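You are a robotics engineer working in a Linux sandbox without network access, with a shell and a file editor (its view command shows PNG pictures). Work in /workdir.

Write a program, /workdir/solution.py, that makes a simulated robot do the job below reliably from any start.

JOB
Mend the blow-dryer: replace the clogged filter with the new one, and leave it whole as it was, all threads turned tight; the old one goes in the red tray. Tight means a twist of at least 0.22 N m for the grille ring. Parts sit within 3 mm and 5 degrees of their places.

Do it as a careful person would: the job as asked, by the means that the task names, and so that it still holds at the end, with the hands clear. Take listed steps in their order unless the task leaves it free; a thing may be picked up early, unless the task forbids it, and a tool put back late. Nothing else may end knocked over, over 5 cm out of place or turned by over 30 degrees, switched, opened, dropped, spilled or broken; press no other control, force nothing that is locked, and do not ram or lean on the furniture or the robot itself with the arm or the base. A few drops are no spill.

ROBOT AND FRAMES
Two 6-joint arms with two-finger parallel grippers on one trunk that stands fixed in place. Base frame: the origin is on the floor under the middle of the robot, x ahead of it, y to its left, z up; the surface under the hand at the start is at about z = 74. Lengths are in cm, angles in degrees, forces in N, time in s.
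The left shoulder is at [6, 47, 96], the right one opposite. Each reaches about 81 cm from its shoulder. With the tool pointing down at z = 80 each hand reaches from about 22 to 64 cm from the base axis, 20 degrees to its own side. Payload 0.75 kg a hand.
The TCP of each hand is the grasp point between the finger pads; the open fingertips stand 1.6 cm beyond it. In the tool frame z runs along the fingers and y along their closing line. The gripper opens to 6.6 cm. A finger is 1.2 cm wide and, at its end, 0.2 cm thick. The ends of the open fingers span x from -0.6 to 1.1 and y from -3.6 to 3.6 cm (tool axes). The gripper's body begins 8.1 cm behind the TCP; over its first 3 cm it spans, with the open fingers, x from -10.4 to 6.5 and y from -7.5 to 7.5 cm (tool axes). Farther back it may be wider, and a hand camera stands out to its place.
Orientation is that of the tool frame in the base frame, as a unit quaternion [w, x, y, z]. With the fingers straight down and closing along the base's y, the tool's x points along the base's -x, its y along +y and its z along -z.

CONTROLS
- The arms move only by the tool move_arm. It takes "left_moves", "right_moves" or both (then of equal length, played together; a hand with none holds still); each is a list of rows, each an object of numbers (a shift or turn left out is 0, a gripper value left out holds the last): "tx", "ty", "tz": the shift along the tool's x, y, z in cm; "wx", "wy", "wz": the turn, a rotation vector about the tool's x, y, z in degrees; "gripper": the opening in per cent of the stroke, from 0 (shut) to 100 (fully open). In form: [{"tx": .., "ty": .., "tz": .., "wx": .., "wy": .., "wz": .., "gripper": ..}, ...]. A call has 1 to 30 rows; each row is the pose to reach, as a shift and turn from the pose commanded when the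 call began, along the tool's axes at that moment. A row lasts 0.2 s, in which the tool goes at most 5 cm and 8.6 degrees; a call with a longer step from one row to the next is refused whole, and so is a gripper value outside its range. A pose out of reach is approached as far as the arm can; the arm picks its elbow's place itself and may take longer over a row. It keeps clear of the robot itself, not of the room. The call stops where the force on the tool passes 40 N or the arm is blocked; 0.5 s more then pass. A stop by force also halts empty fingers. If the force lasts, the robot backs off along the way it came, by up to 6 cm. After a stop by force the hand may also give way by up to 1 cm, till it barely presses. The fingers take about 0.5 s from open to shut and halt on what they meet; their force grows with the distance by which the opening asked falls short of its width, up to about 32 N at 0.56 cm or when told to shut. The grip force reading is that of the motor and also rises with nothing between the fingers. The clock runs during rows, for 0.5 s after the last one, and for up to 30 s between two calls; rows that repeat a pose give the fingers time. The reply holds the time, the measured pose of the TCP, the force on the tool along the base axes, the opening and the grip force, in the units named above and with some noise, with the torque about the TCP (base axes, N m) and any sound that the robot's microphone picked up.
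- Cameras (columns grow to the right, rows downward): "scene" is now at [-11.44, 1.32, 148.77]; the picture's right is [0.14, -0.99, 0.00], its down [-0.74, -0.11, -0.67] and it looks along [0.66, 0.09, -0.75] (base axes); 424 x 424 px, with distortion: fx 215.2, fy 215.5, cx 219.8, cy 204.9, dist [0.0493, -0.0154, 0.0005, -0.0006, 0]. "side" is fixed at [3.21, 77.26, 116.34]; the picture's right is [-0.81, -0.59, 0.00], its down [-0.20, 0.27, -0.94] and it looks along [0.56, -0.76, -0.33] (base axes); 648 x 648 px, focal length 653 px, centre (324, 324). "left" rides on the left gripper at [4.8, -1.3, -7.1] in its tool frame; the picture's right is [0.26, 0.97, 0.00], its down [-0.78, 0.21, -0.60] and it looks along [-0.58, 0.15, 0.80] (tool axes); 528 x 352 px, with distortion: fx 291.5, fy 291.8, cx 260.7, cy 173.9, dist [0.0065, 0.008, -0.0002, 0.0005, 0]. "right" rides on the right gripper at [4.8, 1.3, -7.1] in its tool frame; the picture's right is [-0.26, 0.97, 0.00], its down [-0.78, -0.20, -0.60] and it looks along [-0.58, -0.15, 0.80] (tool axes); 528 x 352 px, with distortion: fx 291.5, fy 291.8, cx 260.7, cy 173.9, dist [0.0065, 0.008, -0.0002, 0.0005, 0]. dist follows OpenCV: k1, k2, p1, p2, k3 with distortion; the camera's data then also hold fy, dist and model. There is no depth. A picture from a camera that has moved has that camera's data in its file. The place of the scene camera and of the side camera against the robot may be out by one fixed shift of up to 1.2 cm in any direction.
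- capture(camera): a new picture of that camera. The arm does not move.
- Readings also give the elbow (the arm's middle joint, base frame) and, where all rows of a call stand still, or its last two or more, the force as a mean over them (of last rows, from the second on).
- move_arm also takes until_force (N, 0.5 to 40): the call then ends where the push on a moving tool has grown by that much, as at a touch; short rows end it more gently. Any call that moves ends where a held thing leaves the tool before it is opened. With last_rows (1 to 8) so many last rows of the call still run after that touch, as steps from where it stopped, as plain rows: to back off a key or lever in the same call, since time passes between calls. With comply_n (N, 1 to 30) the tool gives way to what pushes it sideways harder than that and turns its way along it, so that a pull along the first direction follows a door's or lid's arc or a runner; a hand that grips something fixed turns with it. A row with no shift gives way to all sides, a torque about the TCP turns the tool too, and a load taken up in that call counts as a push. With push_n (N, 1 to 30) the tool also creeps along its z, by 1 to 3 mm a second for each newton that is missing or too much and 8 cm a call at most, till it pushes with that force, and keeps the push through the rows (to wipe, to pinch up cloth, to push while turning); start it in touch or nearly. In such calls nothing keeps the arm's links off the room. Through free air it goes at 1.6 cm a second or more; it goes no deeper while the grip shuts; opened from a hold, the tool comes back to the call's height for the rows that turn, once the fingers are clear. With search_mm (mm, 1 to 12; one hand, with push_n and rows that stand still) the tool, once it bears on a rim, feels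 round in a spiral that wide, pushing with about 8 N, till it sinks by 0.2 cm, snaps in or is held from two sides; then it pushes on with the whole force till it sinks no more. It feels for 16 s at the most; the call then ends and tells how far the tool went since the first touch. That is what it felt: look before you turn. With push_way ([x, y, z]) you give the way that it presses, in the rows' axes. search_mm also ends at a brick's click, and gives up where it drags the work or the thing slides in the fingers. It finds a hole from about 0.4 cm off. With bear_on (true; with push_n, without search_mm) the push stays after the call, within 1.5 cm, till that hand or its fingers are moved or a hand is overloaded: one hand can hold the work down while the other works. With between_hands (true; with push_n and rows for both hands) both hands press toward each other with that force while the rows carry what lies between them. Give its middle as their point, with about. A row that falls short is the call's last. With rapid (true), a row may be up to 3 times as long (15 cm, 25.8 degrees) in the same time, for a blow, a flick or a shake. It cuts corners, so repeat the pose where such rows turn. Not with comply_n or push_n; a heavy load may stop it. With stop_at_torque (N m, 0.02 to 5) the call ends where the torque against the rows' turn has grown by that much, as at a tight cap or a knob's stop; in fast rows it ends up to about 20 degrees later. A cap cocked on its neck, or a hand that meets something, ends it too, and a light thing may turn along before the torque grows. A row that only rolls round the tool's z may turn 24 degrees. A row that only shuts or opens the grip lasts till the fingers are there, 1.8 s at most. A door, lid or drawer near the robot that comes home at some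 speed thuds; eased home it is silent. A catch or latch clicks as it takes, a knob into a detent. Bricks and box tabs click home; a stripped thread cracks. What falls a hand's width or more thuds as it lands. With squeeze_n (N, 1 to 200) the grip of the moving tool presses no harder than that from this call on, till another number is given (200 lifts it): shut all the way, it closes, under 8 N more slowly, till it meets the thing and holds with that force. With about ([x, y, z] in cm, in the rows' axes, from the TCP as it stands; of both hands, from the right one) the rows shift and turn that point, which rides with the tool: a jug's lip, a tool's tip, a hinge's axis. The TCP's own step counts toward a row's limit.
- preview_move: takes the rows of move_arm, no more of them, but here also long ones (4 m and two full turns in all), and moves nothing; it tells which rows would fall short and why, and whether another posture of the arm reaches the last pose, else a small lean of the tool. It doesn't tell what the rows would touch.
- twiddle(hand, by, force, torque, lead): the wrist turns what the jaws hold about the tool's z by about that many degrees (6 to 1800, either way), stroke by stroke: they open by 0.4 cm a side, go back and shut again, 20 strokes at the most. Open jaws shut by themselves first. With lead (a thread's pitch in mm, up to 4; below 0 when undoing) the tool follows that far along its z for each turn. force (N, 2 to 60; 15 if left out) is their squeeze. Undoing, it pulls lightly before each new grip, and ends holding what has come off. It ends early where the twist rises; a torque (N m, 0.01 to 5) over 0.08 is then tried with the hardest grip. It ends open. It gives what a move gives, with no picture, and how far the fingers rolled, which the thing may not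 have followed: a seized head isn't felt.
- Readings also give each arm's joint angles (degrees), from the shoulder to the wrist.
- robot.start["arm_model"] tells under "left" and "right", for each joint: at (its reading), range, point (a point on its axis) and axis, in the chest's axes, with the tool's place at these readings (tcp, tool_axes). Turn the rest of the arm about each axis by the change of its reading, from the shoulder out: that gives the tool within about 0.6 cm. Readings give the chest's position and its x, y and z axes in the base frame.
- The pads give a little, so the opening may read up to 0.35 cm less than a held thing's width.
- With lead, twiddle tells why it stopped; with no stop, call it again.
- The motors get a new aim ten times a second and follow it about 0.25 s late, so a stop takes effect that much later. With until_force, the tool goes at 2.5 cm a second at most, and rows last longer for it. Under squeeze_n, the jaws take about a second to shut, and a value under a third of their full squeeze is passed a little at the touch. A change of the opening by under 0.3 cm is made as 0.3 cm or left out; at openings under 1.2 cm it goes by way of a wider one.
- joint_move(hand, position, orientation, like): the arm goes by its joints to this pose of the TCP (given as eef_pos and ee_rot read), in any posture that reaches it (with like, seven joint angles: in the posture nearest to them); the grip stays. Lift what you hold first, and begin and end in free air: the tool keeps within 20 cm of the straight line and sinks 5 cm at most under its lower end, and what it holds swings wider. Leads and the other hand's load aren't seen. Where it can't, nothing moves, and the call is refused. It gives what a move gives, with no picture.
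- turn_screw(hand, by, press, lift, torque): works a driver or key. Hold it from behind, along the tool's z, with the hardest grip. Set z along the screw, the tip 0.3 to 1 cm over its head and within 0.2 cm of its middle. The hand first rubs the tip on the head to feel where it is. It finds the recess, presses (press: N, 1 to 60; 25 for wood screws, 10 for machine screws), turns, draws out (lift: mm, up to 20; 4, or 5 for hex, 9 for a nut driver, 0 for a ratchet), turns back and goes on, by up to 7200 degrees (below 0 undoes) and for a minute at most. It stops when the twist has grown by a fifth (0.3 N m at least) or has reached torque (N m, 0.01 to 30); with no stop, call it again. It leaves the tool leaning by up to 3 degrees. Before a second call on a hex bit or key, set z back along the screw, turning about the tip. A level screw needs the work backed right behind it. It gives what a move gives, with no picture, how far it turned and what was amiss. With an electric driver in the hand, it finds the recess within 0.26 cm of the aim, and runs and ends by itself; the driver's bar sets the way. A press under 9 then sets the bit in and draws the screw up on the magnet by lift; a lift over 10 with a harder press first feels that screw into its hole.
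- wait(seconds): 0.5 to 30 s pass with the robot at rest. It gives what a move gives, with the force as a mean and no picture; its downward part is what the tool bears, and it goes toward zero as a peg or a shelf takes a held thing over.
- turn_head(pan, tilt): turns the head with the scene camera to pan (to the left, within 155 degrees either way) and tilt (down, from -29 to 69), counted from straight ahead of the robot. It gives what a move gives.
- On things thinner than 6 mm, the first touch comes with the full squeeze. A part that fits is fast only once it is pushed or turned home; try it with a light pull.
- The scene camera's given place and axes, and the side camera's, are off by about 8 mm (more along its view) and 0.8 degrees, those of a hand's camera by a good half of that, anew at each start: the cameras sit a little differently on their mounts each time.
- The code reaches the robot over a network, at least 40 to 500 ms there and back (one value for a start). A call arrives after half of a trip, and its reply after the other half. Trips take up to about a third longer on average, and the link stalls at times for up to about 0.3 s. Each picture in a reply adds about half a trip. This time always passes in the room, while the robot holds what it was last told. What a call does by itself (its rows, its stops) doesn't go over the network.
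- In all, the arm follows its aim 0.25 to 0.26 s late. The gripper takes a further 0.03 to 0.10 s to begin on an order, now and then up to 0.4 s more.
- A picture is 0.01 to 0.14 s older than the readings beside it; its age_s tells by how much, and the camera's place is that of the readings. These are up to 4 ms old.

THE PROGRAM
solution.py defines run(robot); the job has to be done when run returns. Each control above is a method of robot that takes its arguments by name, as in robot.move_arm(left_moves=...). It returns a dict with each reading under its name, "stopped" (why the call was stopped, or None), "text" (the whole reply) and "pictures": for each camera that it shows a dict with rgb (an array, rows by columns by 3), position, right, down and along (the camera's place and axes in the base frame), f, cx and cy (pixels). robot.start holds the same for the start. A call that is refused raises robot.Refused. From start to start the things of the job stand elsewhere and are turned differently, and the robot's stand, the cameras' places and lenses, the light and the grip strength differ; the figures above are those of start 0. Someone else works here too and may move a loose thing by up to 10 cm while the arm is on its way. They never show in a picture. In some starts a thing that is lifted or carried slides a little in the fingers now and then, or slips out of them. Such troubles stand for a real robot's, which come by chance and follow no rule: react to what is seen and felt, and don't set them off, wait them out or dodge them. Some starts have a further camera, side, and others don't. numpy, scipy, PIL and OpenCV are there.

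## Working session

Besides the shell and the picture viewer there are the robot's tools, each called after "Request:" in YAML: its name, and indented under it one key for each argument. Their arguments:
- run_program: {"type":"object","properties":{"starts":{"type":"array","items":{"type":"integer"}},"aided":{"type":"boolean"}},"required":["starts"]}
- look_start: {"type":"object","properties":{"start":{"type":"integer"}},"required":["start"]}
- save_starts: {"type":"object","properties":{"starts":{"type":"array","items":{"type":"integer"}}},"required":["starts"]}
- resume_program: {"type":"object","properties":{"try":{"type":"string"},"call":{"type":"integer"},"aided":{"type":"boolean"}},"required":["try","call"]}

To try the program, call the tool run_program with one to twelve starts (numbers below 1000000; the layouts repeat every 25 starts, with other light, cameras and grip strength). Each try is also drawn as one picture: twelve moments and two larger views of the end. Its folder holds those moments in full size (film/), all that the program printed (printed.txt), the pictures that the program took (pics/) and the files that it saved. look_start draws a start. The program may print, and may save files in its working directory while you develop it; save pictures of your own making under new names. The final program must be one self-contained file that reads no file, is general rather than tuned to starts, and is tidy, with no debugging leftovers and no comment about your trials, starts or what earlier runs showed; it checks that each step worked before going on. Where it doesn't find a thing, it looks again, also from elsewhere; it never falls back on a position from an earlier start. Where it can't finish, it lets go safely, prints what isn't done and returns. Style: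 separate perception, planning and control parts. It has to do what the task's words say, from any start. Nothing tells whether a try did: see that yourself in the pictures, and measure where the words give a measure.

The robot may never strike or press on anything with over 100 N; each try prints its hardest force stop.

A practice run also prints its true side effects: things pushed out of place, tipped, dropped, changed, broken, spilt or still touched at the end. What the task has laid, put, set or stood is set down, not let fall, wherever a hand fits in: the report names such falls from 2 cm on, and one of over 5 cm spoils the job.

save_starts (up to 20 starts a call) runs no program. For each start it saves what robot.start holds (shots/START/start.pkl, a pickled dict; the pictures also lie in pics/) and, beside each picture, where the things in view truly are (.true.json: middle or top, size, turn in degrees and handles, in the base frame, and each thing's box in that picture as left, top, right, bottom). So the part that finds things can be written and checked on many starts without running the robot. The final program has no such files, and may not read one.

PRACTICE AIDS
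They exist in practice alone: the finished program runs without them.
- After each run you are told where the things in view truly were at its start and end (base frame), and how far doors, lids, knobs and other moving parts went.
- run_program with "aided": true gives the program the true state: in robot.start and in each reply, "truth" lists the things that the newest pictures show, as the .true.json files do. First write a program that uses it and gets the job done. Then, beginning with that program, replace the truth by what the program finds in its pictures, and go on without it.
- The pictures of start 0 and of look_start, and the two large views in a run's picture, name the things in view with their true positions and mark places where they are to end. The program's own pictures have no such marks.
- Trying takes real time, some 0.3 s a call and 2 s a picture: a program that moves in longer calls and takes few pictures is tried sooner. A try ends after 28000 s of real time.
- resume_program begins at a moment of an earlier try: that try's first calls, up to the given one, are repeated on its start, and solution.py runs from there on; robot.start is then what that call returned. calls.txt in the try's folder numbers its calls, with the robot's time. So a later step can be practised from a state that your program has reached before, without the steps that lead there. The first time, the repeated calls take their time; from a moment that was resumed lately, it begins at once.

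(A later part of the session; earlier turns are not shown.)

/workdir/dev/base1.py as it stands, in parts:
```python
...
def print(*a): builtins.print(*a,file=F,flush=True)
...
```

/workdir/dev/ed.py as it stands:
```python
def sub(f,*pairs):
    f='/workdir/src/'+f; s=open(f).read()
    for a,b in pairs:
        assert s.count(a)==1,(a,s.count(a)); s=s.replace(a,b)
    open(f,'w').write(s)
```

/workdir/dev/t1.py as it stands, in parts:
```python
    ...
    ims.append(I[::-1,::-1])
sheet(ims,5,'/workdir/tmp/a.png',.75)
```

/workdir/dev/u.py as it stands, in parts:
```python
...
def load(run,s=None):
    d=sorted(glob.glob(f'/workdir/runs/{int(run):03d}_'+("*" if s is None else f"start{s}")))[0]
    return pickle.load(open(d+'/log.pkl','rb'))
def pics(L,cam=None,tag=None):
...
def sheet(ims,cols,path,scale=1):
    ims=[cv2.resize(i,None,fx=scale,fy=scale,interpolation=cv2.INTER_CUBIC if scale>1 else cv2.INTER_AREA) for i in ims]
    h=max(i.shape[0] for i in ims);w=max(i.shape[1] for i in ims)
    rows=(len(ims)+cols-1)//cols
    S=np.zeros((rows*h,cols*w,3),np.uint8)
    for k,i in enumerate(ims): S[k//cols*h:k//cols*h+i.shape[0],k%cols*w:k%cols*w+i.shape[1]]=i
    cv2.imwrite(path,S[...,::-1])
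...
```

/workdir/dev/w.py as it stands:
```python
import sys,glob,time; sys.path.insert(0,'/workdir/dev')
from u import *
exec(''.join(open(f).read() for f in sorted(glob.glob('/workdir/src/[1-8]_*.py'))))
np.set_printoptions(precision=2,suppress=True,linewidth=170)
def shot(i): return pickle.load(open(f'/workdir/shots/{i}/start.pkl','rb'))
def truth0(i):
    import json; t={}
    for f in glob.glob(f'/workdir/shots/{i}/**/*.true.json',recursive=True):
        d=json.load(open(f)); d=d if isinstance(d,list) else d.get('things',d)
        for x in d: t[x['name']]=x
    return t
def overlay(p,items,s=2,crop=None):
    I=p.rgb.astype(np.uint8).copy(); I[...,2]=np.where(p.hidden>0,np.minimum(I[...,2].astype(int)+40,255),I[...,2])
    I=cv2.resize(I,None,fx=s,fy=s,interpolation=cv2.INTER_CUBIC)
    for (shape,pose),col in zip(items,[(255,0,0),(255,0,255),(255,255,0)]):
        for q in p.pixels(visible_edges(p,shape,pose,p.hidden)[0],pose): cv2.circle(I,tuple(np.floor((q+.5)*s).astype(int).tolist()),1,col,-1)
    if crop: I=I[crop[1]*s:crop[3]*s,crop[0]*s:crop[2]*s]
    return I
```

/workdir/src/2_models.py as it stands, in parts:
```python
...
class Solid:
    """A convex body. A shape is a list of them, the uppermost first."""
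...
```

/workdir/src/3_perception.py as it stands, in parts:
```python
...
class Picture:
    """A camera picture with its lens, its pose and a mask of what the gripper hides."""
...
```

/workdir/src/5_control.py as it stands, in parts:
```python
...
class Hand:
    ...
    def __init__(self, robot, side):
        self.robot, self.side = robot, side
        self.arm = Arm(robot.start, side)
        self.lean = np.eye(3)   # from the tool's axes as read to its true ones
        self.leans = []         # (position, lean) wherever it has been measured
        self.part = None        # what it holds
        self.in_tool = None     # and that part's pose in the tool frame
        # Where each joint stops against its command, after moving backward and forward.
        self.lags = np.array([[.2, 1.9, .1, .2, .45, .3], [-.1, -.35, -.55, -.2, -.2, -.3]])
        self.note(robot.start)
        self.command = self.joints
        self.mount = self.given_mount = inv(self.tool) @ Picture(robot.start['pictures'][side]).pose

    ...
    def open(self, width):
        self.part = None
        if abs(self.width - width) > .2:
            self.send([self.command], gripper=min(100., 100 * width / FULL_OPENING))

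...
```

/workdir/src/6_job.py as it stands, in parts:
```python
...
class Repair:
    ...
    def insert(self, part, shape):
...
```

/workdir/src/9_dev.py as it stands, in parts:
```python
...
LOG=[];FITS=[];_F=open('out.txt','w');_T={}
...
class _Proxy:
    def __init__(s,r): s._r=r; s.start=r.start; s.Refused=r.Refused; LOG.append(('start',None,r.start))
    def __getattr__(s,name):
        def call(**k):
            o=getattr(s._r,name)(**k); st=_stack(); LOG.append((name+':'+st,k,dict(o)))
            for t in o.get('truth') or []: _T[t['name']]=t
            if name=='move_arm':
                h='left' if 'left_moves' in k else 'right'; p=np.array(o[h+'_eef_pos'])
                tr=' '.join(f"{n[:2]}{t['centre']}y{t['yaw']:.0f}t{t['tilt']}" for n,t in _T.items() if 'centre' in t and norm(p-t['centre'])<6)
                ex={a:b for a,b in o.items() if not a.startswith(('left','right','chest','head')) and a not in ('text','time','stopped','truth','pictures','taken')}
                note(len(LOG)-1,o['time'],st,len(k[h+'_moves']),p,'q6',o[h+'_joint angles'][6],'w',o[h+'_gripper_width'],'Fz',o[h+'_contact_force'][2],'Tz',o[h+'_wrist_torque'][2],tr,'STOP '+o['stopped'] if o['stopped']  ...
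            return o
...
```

```bash
cd /workdir; cut -c1-260 runs/008_start0/out.txt | head -50; cat > dev/fits.py <<'E'
from w import *
def getfits(run,s=None):
    d=sorted(glob.glob(f'/workdir/runs/{int(run):03d}_'+("*" if s is None else f"start{s}")))[0]
    L=pickle.load(open(d+'/log.pkl','rb')); F=pickle.load(open(d+'/fits.pkl','rb'))
    for f in F:
        f['shape']=[Solid(*x) for x in f['shape']]; o=L[f['i']][2]; f['data']=list(o['pictures'].values())[0]; f['truth']={t['name']:t for t in o.get('truth') or []}
    return L,F
def pic(f):
    p=Picture(f['data']); p.pose=f['cam']; p.hidden=np.unpackbits(f['hidden']).reshape(p.hidden.shape); return p
def label(I,t): cv2.putText(I,t,(5,18),0,.55,(0,0,0),3); cv2.putText(I,t,(5,18),0,.55,(255,255,0),1); return I
if __name__=='__main__':
    run,s=sys.argv[1],sys.argv[2]; L,F=getfits(run,s); ks=eval(sys.argv[3]) if len(sys.argv)>3 else range(len(F)); full=len(sys.argv)>4
    sheet([label(overlay(pic(F[k]),[(F[k]['shape'],F[k]['pose'])],2,None if full else (150,0,390,260)),f"{k} {F[k]['tag'].split('>')[-1]} {F[k]['score']:.2f}") for k in ks],2 if full else 4,'/workdir/tmp/a.png',.9 if full else 1)
E
cd dev; python fits.py 8 0
```

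```text
1 3.9 find_dryer>stand_by>move 14 [ 31.59 -37.84 102.57] q6 18.6 w 6.59 Fz 1.2 Tz 0.0   
3 7.7 find_dryer>go>move 11 [44.33 18.91 98.01] q6 36.6 w 6.59 Fz -0.5 Tz -0.01   
   fit 0 pic 4 find_dryer 10 0.79 [48.14 20.4  88.52] tilt[ 1.8 -1.1] d [-1.11  1.65  0.02]
5 9.7 find_dryer>move 2 [45.03 20.2  95.2 ] q6 35.8 w 6.59 Fz 2.0 Tz 0.01   
   fit 1 pic 6 find_dryer 10 0.78 [48.06 20.09 88.44] tilt[-0.1 -0. ] d [ 0.1  -0.01  0.03]
8 14.1 unscrew_ring>grip_ring>move 12 [47.98 20.2  92.23] q6 -163.6 w 6.59 Fz 0.4 Tz -0.01 bl[48.1, 20.0, 89.1]y-90t0 gr[48.1, 20.0, 88.4]y-90t0 cl[48.1, 20.0, 88.4]y-90t0  
   fit 2 pic 9 see_dryer 5 0.70 [48.27 19.86 88.41] tilt[-0.2  0.7] d [ 0.21 -0.24 -0.02]
10 16.1 unscrew_ring>grip_ring>settle>move 2 [48.31 19.9  91.16] q6 -164.2 w 6.59 Fz 1.1 Tz -0.03 bl[48.1, 20.0, 89.1]y-90t0 gr[48.1, 20.0, 88.4]y-90t0 cl[48.1, 20.0, 88.4]y-90t0  
11 17.4 unscrew_ring>grip_ring>settle>move 2 [48.32 19.83 89.75] q6 -164.1 w 6.59 Fz 1.9 Tz 0.0 bl[48.1, 20.0, 89.1]y-90t0 gr[48.1, 20.0, 88.4]y-90t0 cl[48.1, 20.0, 88.4]y-90t0  
12 19.2 unscrew_ring>grip_ring>take 1 [48.39 19.89 89.71] q6 -164.0 w 5.9 Fz 12.9 Tz 0.07 bl[48.1, 20.0, 89.2]y-90t0 gr[48.1, 20.0, 88.5]y-90t0 cl[48.1, 20.0, 88.5]y-90t0  
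13 26.0 unscrew_ring>roll 30 [48.22 19.8  89.77] q6 70.3 w 5.86 Fz 6.2 Tz -0.01 bl[48.4, 20.0, 89.3]y-90t1 gr[48.4, 20.0, 88.8]y138t1 cl[48.4, 20.0, 88.6]y-90t1  
14 29.4 unscrew_ring>roll 12 [48.42 19.83 89.81] q6 164.4 w 5.84 Fz 1.1 Tz -0.04 bl[48.2, 20.1, 89.4]y-90t1 gr[48.2, 20.1, 88.8]y-128t1 cl[48.2, 20.1, 88.7]y-90t1  
15 30.6 unscrew_ring>open 1 [48.27 19.91 89.57] q6 165.0 w 6.59 Fz 1.4 Tz -0.01 bl[48.2, 20.1, 89.4]y-90t1 gr[48.2, 20.1, 88.8]y-127t1 cl[48.2, 20.1, 88.7]y-90t1  
16 32.2 unscrew_ring>back_off>move 4 [48.24 19.98 92.11] q6 165.0 w 6.59 Fz -2.8 Tz 0.01 bl[48.2, 20.1, 89.4]y-90t1 gr[48.2, 20.1, 88.8]y-127t1 cl[48.2, 20.1, 88.7]y-90t1  
17 36.2 unscrew_ring>grip_ring>move 16 [48.37 19.91 92.82] q6 -163.9 w 6.59 Fz 0.0 Tz 0.05 bl[48.2, 20.1, 89.4]y-90t1 gr[48.2, 20.1, 88.8]y-127t1 cl[48.2, 20.1, 88.7]y-90t1  
   fit 3 pic 18 see_dryer 5 0.69 [48.35 19.93 88.79] tilt[-0.6  1.3] d [0.08 0.06 0.37]
19 38.2 unscrew_ring>grip_ring>settle>move 2 [48.33 19.81 91.62] q6 -164.5 w 6.59 Fz 1.9 Tz 0.0 bl[48.2, 20.1, 89.4]y-90t1 gr[48.2, 20.1, 88.8]y-127t1 cl[48.2, 20.1, 88.7]y-90t1  
20 39.4 unscrew_ring>grip_ring>settle 1 [48.36 19.97 91.56] q6 -164.6 w 6.59 Fz 0.8 Tz 0.01 bl[48.2, 20.1, 89.4]y-90t1 gr[48.2, 20.1, 88.8]y-127t1 cl[48.2, 20.1, 88.7]y-90t1  
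21 40.6 unscrew_ring>grip_ring>settle>move 2 [48.36 19.96 90.19] q6 -164.8 w 6.59 Fz 1.5 Tz 0.02 bl[48.2, 20.1, 89.4]y-90t1 gr[48.2, 20.1, 88.8]y-127t1 cl[48.2, 20.1, 88.7]y-90t1  
22 42.4 unscrew_ring>grip_ring>take 1 [48.34 19.98 90.15] q6 -164.8 w 5.9 Fz 1.9 Tz -0.03 bl[48.2, 20.1, 89.4]y-90t0 gr[48.2, 20.1, 88.9]y-128t0 cl[48.2, 20.1, 88.7]y-90t0  
23 49.2 unscrew_ring>roll 30 [48.37 19.93 90.2 ] q6 70.2 w 5.9 Fz 2.7 Tz -0.07 bl[48.4, 20.0, 89.4]y-91t2 gr[48.4, 20.0, 89.0]y108t2 cl[48.4, 20.0, 88.7]y-91t2  
24 52.5 unscrew_ring>roll 12 [48.47 19.95 90.24] q6 164.2 w 5.9 Fz 2.9 Tz -0.05 bl[48.3, 20.1, 89.4]y-90t1 gr[48.3, 20.1, 89.0]y-158t1 cl[48.3, 20.1, 88.7]y-90t1  
25 53.5 unscrew_ring>open 1 [48.37 20.04 90.12] q6 164.7 w 6.59 Fz -0.1 Tz -0.02 bl[48.3, 20.1, 89.4]y-90t1 gr[48.3, 20.1, 89.0]y-158t1 cl[48.3, 20.1, 88.7]y-90t1  
26 55.1 unscrew_ring>back_off>move 4 [48.32 20.05 92.67] q6 164.6 w 6.59 Fz -2.2 Tz -0.03 bl[48.3, 20.1, 89.4]y-90t1 gr[48.3, 20.1, 89.0]y-158t1 cl[48.3, 20.1, 88.7]y-90t1  
27 59.1 unscrew_ring>grip_ring>move 16 [48.49 20.03 93.23] q6 -165.0 w 6.59 Fz -1.2 Tz 0.0 bl[48.3, 20.1, 89.4]y-90t1 gr[48.3, 20.1, 89.0]y-158t1 cl[48.3, 20.1, 88.7]y-90t1  
   fit 4 pic 28 see_dryer 5 0.67 [48.52 19.99 88.85] tilt[-0.8  2.7] d [0.17 0.07 0.06]
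29 61.1 unscrew_ring>grip_ring>settle>move 2 [48.55 20.11 91.78] q6 -165.3 w 6.59 Fz -0.3 Tz -0.03 bl[48.3, 20.1, 89.4]y-90t1 gr[48.3, 20.1, 89.0]y-158t1 cl[48.3, 20.1, 88.7]y-90t1  
30 62.3 unscrew_ring>grip_ring>settle>move 2 [48.53 20.13 90.39] q6 -165.3 w 6.59 Fz 2.1 Tz 0.01 bl[48.3, 20.1, 89.4]y-90t1 gr[48.3, 20.1, 89.0]y-158t1 cl[48.3, 20.1, 88.7]y-90t1  
31 63.3 unscrew_ring>grip_ring>settle 1 [48.54 20.16 90.36] q6 -165.3 w 6.59 Fz 0.4 Tz 0.01 bl[48.3, 20.1, 89.4]y-90t1 gr[48.3, 20.1, 89.0]y-158t1 cl[48.3, 20.1, 88.7]y-90t1  
32 64.4 unscrew_ring>grip_ring>settle 1 [48.53 20.11 90.37] q6 -165.3 w 6.59 Fz -1.5 Tz 0.02 bl[48.3, 20.1, 89.4]y-90t1 gr[48.3, 20.1, 89.0]y-158t1 cl[48.3, 20.1, 88.7]y-90t1  
33 66.2 unscrew_ring>grip_ring>take 1 [48.54 20.05 90.38] q6 -165.2 w 5.92 Fz 1.0 Tz 0.03 bl[48.3, 20.1, 89.4]y-90t1 gr[48.3, 20.1, 89.0]y-158t1 cl[48.3, 20.1, 88.7]y-90t1  
34 73.0 unscrew_ring>roll 30 [48.43 19.88 90.56] q6 70.4 w 5.92 Fz 0.3 Tz -0.02 bl[48.5, 19.9, 89.4]y-91t2 gr[48.4, 20.0, 89.2]y78t3 cl[48.4, 19.9, 88.7]y-91t2  
35 76.3 unscrew_ring>roll 12 [48.48 19.89 90.61] q6 164.6 w 5.92 Fz -1.9 Tz 0.0 bl[48.3, 20.0, 89.4]y-91t1 gr[48.3, 20.0, 89.3]y172t2 cl[48.3, 20.0, 88.7]y-91t1  
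36 78.1 unscrew_ring>lift_off>move 5 [48.6  19.87 92.28] q6 164.7 w 5.92 Fz -2.9 Tz -0.03 bl[48.3, 20.0, 89.4]y-91t1 gr[48.4, 20.0, 91.0]y172t2 cl[48.3, 20.0, 88.7]y-91t1  
   fit 5 pic 37 see_held 1 0.91 [48.53 19.78 90.29] tilt[-1.5  1.8] d [-0.05  0.06 -0.07]
38 81.5 unscrew_ring>set_aside>go>move 16 [48.72 19.9  95.42] q6 71.2 w 0.0 Fz 0.3 Tz -0.03  STOP stopped in row 6 (left hand): the held thing left the tool; the commanded pose is now the measured one {'stopped in row 6 (left hand)': 'the held thing left the t
Traceback (most recent call last):
  File "solution.py", line 1063, in run
    try: _run(_Proxy(robot))
         ~~~~^^^^^^^^^^^^^^^
  File "solution.py", line 1031, in run
    Repair(robot).do()
    ~~~~~~~~~~~~~~~~^^
  File "solution.py", line 1018, in do
    self.unscrew_ring()
    ~~~~~~~~~~~~~~~~~^^
  File "solution.py", line 885, in unscrew_ring
    self.set_aside(hand, [hand.arm])
    ~~~~~~~~~~~~~~^^^^^^^^^^^^^^^^^^
  File "solution.py", line 911, in set_aside
```

View /workdir/tmp/a.png

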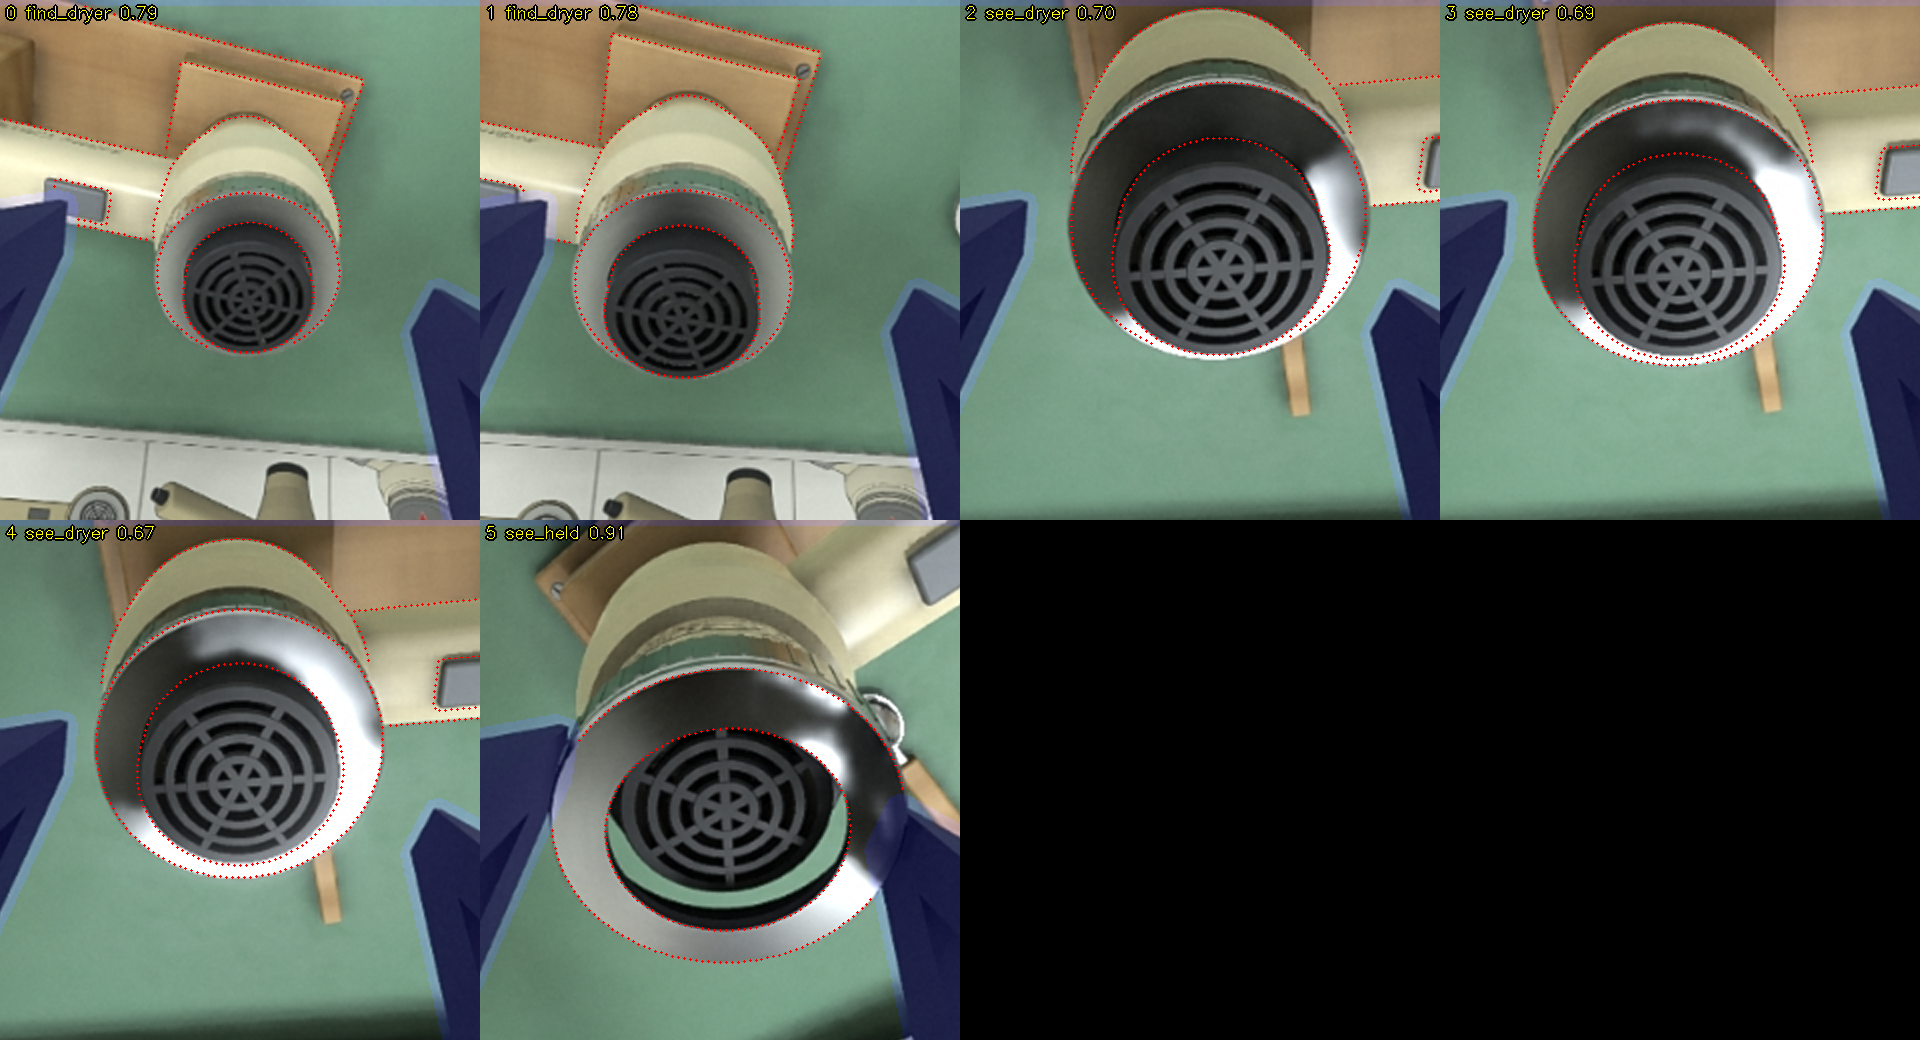

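```bash
cd /workdir; cat > solution.py <<'E'
import os
def run(robot):
    print(list(robot.start.keys())[-6:], os.path.exists('/workdir/runs/008_start0/log.pkl'), os.getcwd())
    def say(t,o): print(t,o['time'],o['left_eef_pos'],o['left_gripper_width'],o['left_grasp_force'],o['stopped'],[(t['centre'],t['yaw'],t['tilt']) for t in o.get('truth',[]) if t['name'] in('grille ring',)])
    for i in range(5): say('up',robot.move_arm(left_moves=[{'tz':-.4},{'tz':-.8}]))
    say('roll',robot.move_arm(left_moves=[{'wz':20*i} for i in range(1,7)]))
    for i in range(3): say('roll',robot.move_arm(left_moves=[{'wz':20},{},{'wz':20},{}]))
E
```

```text
(no output)
```

Request:
resume_program:
  try: "008_start0"
  call: 37
  aided: true

```text
start 0: the program ran to its end; ended at 92 s after 9 calls; force stops 0; side effects: none; picture: runs/009_start0/film.png
truly, at the start (base frame, cm): new filter middle [48.6, 36.4, 75.2], turned -75.0 degrees; black grille middle [48.1, 20.0, 89.1], turned -90.0 degrees; grille ring middle [48.1, 20.0, 88.4], turned -90.0 degrees; scrap top [50.1, -8.0, 74.4], turned -90.0 degrees; cream dryer housing middle [48.1, 14.4, 81.7], turned -90.0 degrees; wood-handled spoon middle [35.1, 16.0, 74.4], turned -82.0 degrees; red tray middle [50.1, -8.0, 75.3], turned -90.0 degrees
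truly, at the end (base frame, cm): new filter middle [48.6, 36.4, 75.2], turned -75.0 degrees; black grille middle [48.3, 20.0, 89.4], turned -91.0 degrees; grille ring middle [48.6, 19.8, 89.9], turned 168.0 degrees; clogged filter middle [48.3, 20.0, 88.7], turned -91.0 degrees; scrap top [50.1, -8.0, 74.4], turned -90.0 degrees; cream dryer housing middle [48.1, 14.4, 81.9], turned -91.0 degrees; wood-handled spoon middle [35.1, 16.0, 74.4], turned -82.0 degrees; leaflet middle [78.6, 26.3, 87.3], turned -82.0 degrees; red tray middle [50.1, -8.0, 75.3], turned -90.0 degrees
['chest axes', 'head pan, tilt', 'taken', 'truth', 'pictures', 'arm_model'] True /workdir/runs/009_start0
up 79.8 [48.6, 19.85, 93.13] 5.92 31.8 None [([48.5, 20.0, 91.8], 172.0, 2)]
up 81.1 [48.57, 19.89, 93.81] 5.92 32.0 None [([48.4, 20.0, 92.5], 172.0, 2)]
up 82.3 [48.61, 19.87, 94.67] 5.92 31.5 None [([48.5, 20.0, 93.3], 172.0, 2)]
up 83.6 [48.76, 19.8, 95.62] 4.98 0.1 None [([48.5, 19.9, 90.0], 169.0, 14)]
up 84.8 [48.78, 19.81, 95.69] 0.0 23.8 stopped in row 1 (left hand): the held thing left the tool; the commanded pose is now the measured one [([48.6, 19.8, 89.9], 168.0, 21)]
roll 86.8 [48.73, 19.8, 95.67] 0.0 23.3 None [([48.6, 19.8, 89.9], 168.0, 21)]
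roll 88.4 [48.82, 19.78, 95.67] 0.0 23.3 None [([48.6, 19.8, 89.9], 168.0, 21)]
roll 90.1 [48.76, 19.86, 95.66] 0.0 23.8 None [([48.6, 19.8, 89.9], 168.0, 21)]
roll 91.9 [48.77, 19.81, 95.66] 0.0 23.3 None [([48.6, 19.8, 89.9], 168.0, 21)]
```

```bash
cd /workdir; python - <<'E'
import sys; sys.path.insert(0,'dev')
from ed import *
sub('9_dev.py',("s._r=r; s.start=r.start; s.Refused=r.Refused; LOG.append(('start',None,r.start))",
"""
        s._r=r; s._old=_pk.load(open(f'/workdir/runs/{RESUME[0]}/log.pkl','rb'))[:RESUME[1]+1] if RESUME else []
        s.start=s._old[0][2] if RESUME else r.start; s.Refused=r.Refused; LOG.append(('start',None,s.start))"""),
("o=getattr(s._r,name)(**k); st","o=s._old[len(LOG)][2] if len(LOG)<len(s._old) else getattr(s._r,name)(**k)\n            if len(LOG)<len(s._old): assert s._old[len(LOG)][0].startswith(name),('replay differs',len(LOG),name,s._old[len(LOG)][0])\n            st"),
("LOG=[];","RESUME=None\nLOG=[];"))
E
cat > mk.sh <<'E'
#!/bin/sh
cd /workdir; if [ "$1" = final ]; then cat src/[1-8]_*.py > solution.py; else cat src/[1-9]_*.py > solution.py; [ -n "$2" ] && sed -i "s/^RESUME=None/RESUME=('$1',$2)/" solution.py; fi; python -m py_compile solution.py; wc -l solution.py
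E
./mk.sh
```

```text
1070 solution.py
```

Request:
run_program:
  starts: [1]
  aided: true

```text
start 1: the program ran to its end; ended at 138 s after 96 calls; force stops 0; side effects: none; picture: runs/010_start1/film.png
truly, at the start (base frame, cm): new filter middle [44.2, 22.4, 75.2], turned 22.0 degrees; black grille middle [48.1, 10.0, 89.1], turned -90.0 degrees; grille ring middle [48.1, 10.0, 88.4], turned -90.0 degrees; scrap top [50.1, -18.0, 74.4], turned -90.0 degrees; cream dryer housing middle [48.1, 4.4, 81.7], turned -90.0 degrees; wood-handled spoon middle [35.1, 6.0, 74.4], turned -82.0 degrees; red tray middle [50.1, -18.0, 75.3], turned -90.0 degrees
truly, at the end (base frame, cm): new filter middle [44.2, 22.4, 75.2], turned 22.0 degrees; black grille middle [56.8, 24.6, 75.2], turned -90.0 degrees; grille ring middle [32.9, 17.7, 74.7], turned 58.0 degrees; clogged filter middle [31.2, -3.8, 75.2], turned -90.0 degrees; scrap top [50.1, -18.0, 74.4], turned -90.0 degrees; wood-handled spoon middle [35.1, 6.0, 74.4], turned -82.0 degrees; cream dryer housing middle [48.1, 4.4, 81.9], turned -90.0 degrees; red tray middle [50.1, -18.0, 75.3], turned -90.0 degrees
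Traceback (most recent call last):
  File "solution.py", line 1068, in run
    try: _run(_Proxy(robot))
         ~~~~^^^^^^^^^^^^^^^
  File "solution.py", line 1031, in run
    Repair(robot).do()
    ~~~~~~~~~~~~~~~~^^
  File "solution.py", line 1022, in do
    self.pick_up(self.left, part)
    ~~~~~~~~~~~~^^^^^^^^^^^^^^^^^
  File "solution.py", line 936, in pick_up
    place = self.places[part] if part in self.places else spot_part(picture, part, self.dryer[:3, 3])[0]
                                                          ~~~~~~~~~~~~~~~~~~~~~~~~~~~~~~~~~~~~~~~~~~~^^^
IndexError: list index out of range
```

```bash
cd /workdir && ls && wc -l src/* && cat mk.sh && cat src/1_geometry.py src/2_models.py
```

```text
__pycache__
dev
mk.sh
pics
runs
shots
solution.py
src
start0
summ.py
tmp
   72 src/1_geometry.py
  105 src/2_models.py
  283 src/3_perception.py
  152 src/4_planning.py
  175 src/5_control.py
  244 src/6_job.py
   39 src/9_dev.py
 1070 total
#!/bin/sh
cd /workdir; if [ "$1" = final ]; then cat src/[1-8]_*.py > solution.py; else cat src/[1-9]_*.py > solution.py; [ -n "$2" ] && sed -i "s/^RESUME=None/RESUME=('$1',$2)/" solution.py; fi; python -m py_compile solution.py; wc -l solution.py
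"""Replace the clogged filter of a blow-dryer and put the old one in the red tray.

Lengths are in cm and angles in degrees; a pose is a 4 x 4 matrix in the base frame.
"""
from dataclasses import dataclass
from functools import cached_property
from itertools import product

import cv2
import numpy as np
from numpy.linalg import inv, norm
from scipy.ndimage import distance_transform_edt, gaussian_filter1d
from scipy.spatial.transform import Rotation

# ======================================================================================
# Geometry
# ======================================================================================

UP = np.array([0., 0., 1.])
FINGERS_DOWN = np.diag([-1., 1., -1.])


def rotation(vector):
    return cv2.Rodrigues(np.radians(np.asarray(vector, float)))[0]


def rotation_vector(axes):
    return np.degrees(Rotation.from_matrix(axes).as_rotvec())


def frame(position=(0, 0, 0), axes=np.eye(3)):
    pose = np.eye(4)
    pose[:3, :3], pose[:3, 3] = axes, position
    return pose


def transform(pose, points):
    return np.asarray(points) @ pose[:3, :3].T + pose[:3, 3]


def unit(vector):
    return vector / (norm(vector, axis=-1, keepdims=True) + 1e-12)


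def swing(start, end):
    """The shortest turn from one direction to another, as a rotation vector."""
    axis = np.cross(start, end)
    return unit(axis) * np.degrees(np.arctan2(norm(axis), np.dot(start, end)))


def tilt(pose):
    return norm(swing(UP, pose[:3, 2]))


def nudged(pose, change):
    """The pose shifted by change[:3] and turned about its own origin by change[3:]."""
    return frame(pose[:3, 3] + change[:3], rotation(change[3:]) @ pose[:3, :3])


def robust_fit(residuals, guess, spread, outlier, noise):
    """Gauss-Newton steps that play down outliers; the values stay within about spread of 0."""
    prior = 1 / np.square(spread)
    for _ in range(3):
        errors = residuals(guess)
        slopes = np.stack([residuals(guess + step) - errors
                           for step in 1e-4 * np.eye(len(guess))], 1) / 1e-4
        weighted = slopes.T / ((1 + (errors / outlier) ** 2) * noise) ** 2
        guess = guess - np.linalg.solve(weighted @ slopes + np.diag(prior),
                                        weighted @ errors + prior * guess)
    return guess


# ======================================================================================
# Shapes of the things and of the gripper
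# ======================================================================================

@dataclass(eq=False)
class Solid:
    """A convex body. A shape is a list of them, the uppermost first."""
    points: np.ndarray
    loops: tuple = ()       # closed runs of point numbers that show as edges
    outlined: bool = True   # whether the outline shows as an edge


def turned(profile, loops=(), outlined=True, count=96):
    """A body of revolution from (radius, height) pairs; loops picks the pairs that show."""
    angles = np.linspace(0, 2 * np.pi, count, endpoint=False)
    points = [np.c_[r * np.cos(angles), r * np.sin(angles), np.full(count, z)]
              for r, z in profile]
    return Solid(np.vstack(points), tuple(np.arange(count) + count * k for k in loops), outlined)


def block(xs, ys, zs, top_only=False):
    corners = [(xs[i], ys[j], z) for z in zs for i, j in ((0, 0), (1, 0), (1, 1), (0, 1))]
    return Solid(np.array(corners, float), (np.arange(4, 8),) if top_only else (), not top_only)


def rounded_bar(half_width, half_height, radius, ys, z):
    angles = (np.arange(48) + .5) * np.pi / 24
    arcs = np.c_[np.cos(angles), np.zeros(48), np.sin(angles)]
    section = radius * arcs + np.sign(arcs) * [half_width - radius, 0, half_height - radius]
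    return Solid(np.vstack([section + [0, y, z] for y in ys]))


def raised(shape, height):
    return [Solid(solid.points + height * UP, solid.loops, solid.outlined) for solid in shape]


@dataclass(eq=False)
class Part:
    """A round part; its origin is the middle of its underside."""
    name: str
    shape: list
    face: tuple         # inner radius, outer radius and height of what shows from above
    shade: tuple        # least and greatest brightness against the mat
    grip_width: float
    grip_point: tuple   # the TCP in the part's axes
    opening: float      # of the fingers on the way to and from it
    seat: float         # its height over the neck's rim where it comes to rest
    entry: float        # the height at which its close fit begins


TABLE = 74.
NECK_HEIGHT = 14.5
RING_HOME = -.8
THREAD_PITCH = .2
THREAD_TURNS = 2.
TRAY_FLOOR, TRAY_RIM = .4, 2.6

FILTER_SHAPE = [turned([(.6, 2.4), (.6, .6)], loops=[0]), turned([(2.2, .6), (2.2, 0)])]
OLD_FILTER, NEW_FILTER = (
    Part(name, FILTER_SHAPE, face=(0, 2.2, .4), shade=shade, grip_width=1.1,
         grip_point=(.3, 0, 2.8), opening=3., seat=-1.3, entry=0.)
    for name, shade in (('clogged filter', (.5, 1.1)), ('new filter', (1.1, 9.))))
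GRILLE = Part('grille', [turned([(2., 2.4), (2., .95)]), turned([(2.6, .95), (2.6, .6)])],
              face=(0, 2.6, 1.), shade=(0., .6), grip_width=3.9, grip_point=(.3, 0, 3.1),
              opening=5.8, seat=-.6, entry=0.)
RING = Part('ring', [turned([(2.93, 1.4), (2.05, 1.4), (3., 1.3), (3., 0)], [0, 1], False)],
            face=(2.05, 2.95, 1.4), shade=(0., 9.), grip_width=5.9, grip_point=(.05, 0, 2.05),
            opening=6.6, seat=RING_HOME + THREAD_TURNS * THREAD_PITCH, entry=.6)

# The dryer's origin is the middle of its neck's rim; its handle points along -y.
HOUSING = [turned([(3., -1.2), (3.4, -2.47), (3.4, -5.3), (2.28, -11.)]),
           block((-.58, .58), (-7.0, -5.1), (-2.8, -2.4)),
           rounded_bar(1.36, 1.67, .97, (-2., -14.33), -4.48)]
CRADLE = [block((-2.55, -1.55), (-12.79, -10.86), (-6.3, -3.39), top_only=True),
          block((1.55, 2.55), (-12.79, -10.86), (-6.3, -3.39), top_only=True),
          Solid(block((-2.55, 2.55), (-12.79, -10.86), (-13.76, -6.3)).points, outlined=False),
          block((-3.8, 3.8), (-3.8, 3.8), (-13.76, -11.03), top_only=True),
          block((-4.45, 4.45), (-14.96, 4.94), (-14.5, -13.76))]
OPEN_DRYER = [turned([(2.65, 0), (2.29, 0), (2.65, -1.2)], [0, 1], False)] + HOUSING
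COVERED_DRYER = raised(GRILLE.shape, GRILLE.seat) + HOUSING


def whole_dryer(ring_height):
    hat = turned([(2., 1.8), (2., ring_height + 1.4)])
    ring = turned([(2.93, 1.4), (3., 1.3), (3., 0)], [0], False)
    return [hat] + raised([ring], ring_height) + HOUSING


FULL_OPENING = 6.6
# The shut finger on the tool's +y side: its straight edges, then its blade and its knuckle.
FINGER_EDGES = (([1.522, 1.518, -1.5], [.881, .22, 1.6], 14),
                ([.881, -.01, 1.6], [-.096, -.01, 1.6], 6),
                ([-.096, -.01, 1.6], [-1.916, .493, -3.5], 18))
FINGER_BODIES = (
    np.array([[.88, 0, 1.6], [-.1, 0, 1.6], [.88, .22, 1.6], [-2.8, .74, -6], [-2.8, 3, -6],
              [2, .53, -3.8], [2, 2.48, -3.8], [2, .7, -6], [2, 2.5, -6]]),
    np.array([[x, y, z] for y in (.65, 2.4)
              for x, z in ((2, -3.8), (2.9, -4.6), (3.25, -5.3), (3.25, -6.2), (1, -6.2))]))
# Points on the undersides of the gripper's rail, cameras and knuckles, in the tool frame.
GRIPPER_BODY = np.array([*product((-2.8, 0, 2.8), (-7.5, -4, 4, 7.5), [-8.]),
                         *product((4, 6.5), (-3, 0, 3), [-6.]),
                         *product((-10.8, -7), (-2.6, 0, 2.6), [-10.5]),
                         *product((-2.8, 3.2), (-5.8, 5.8), [-4.])])
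```

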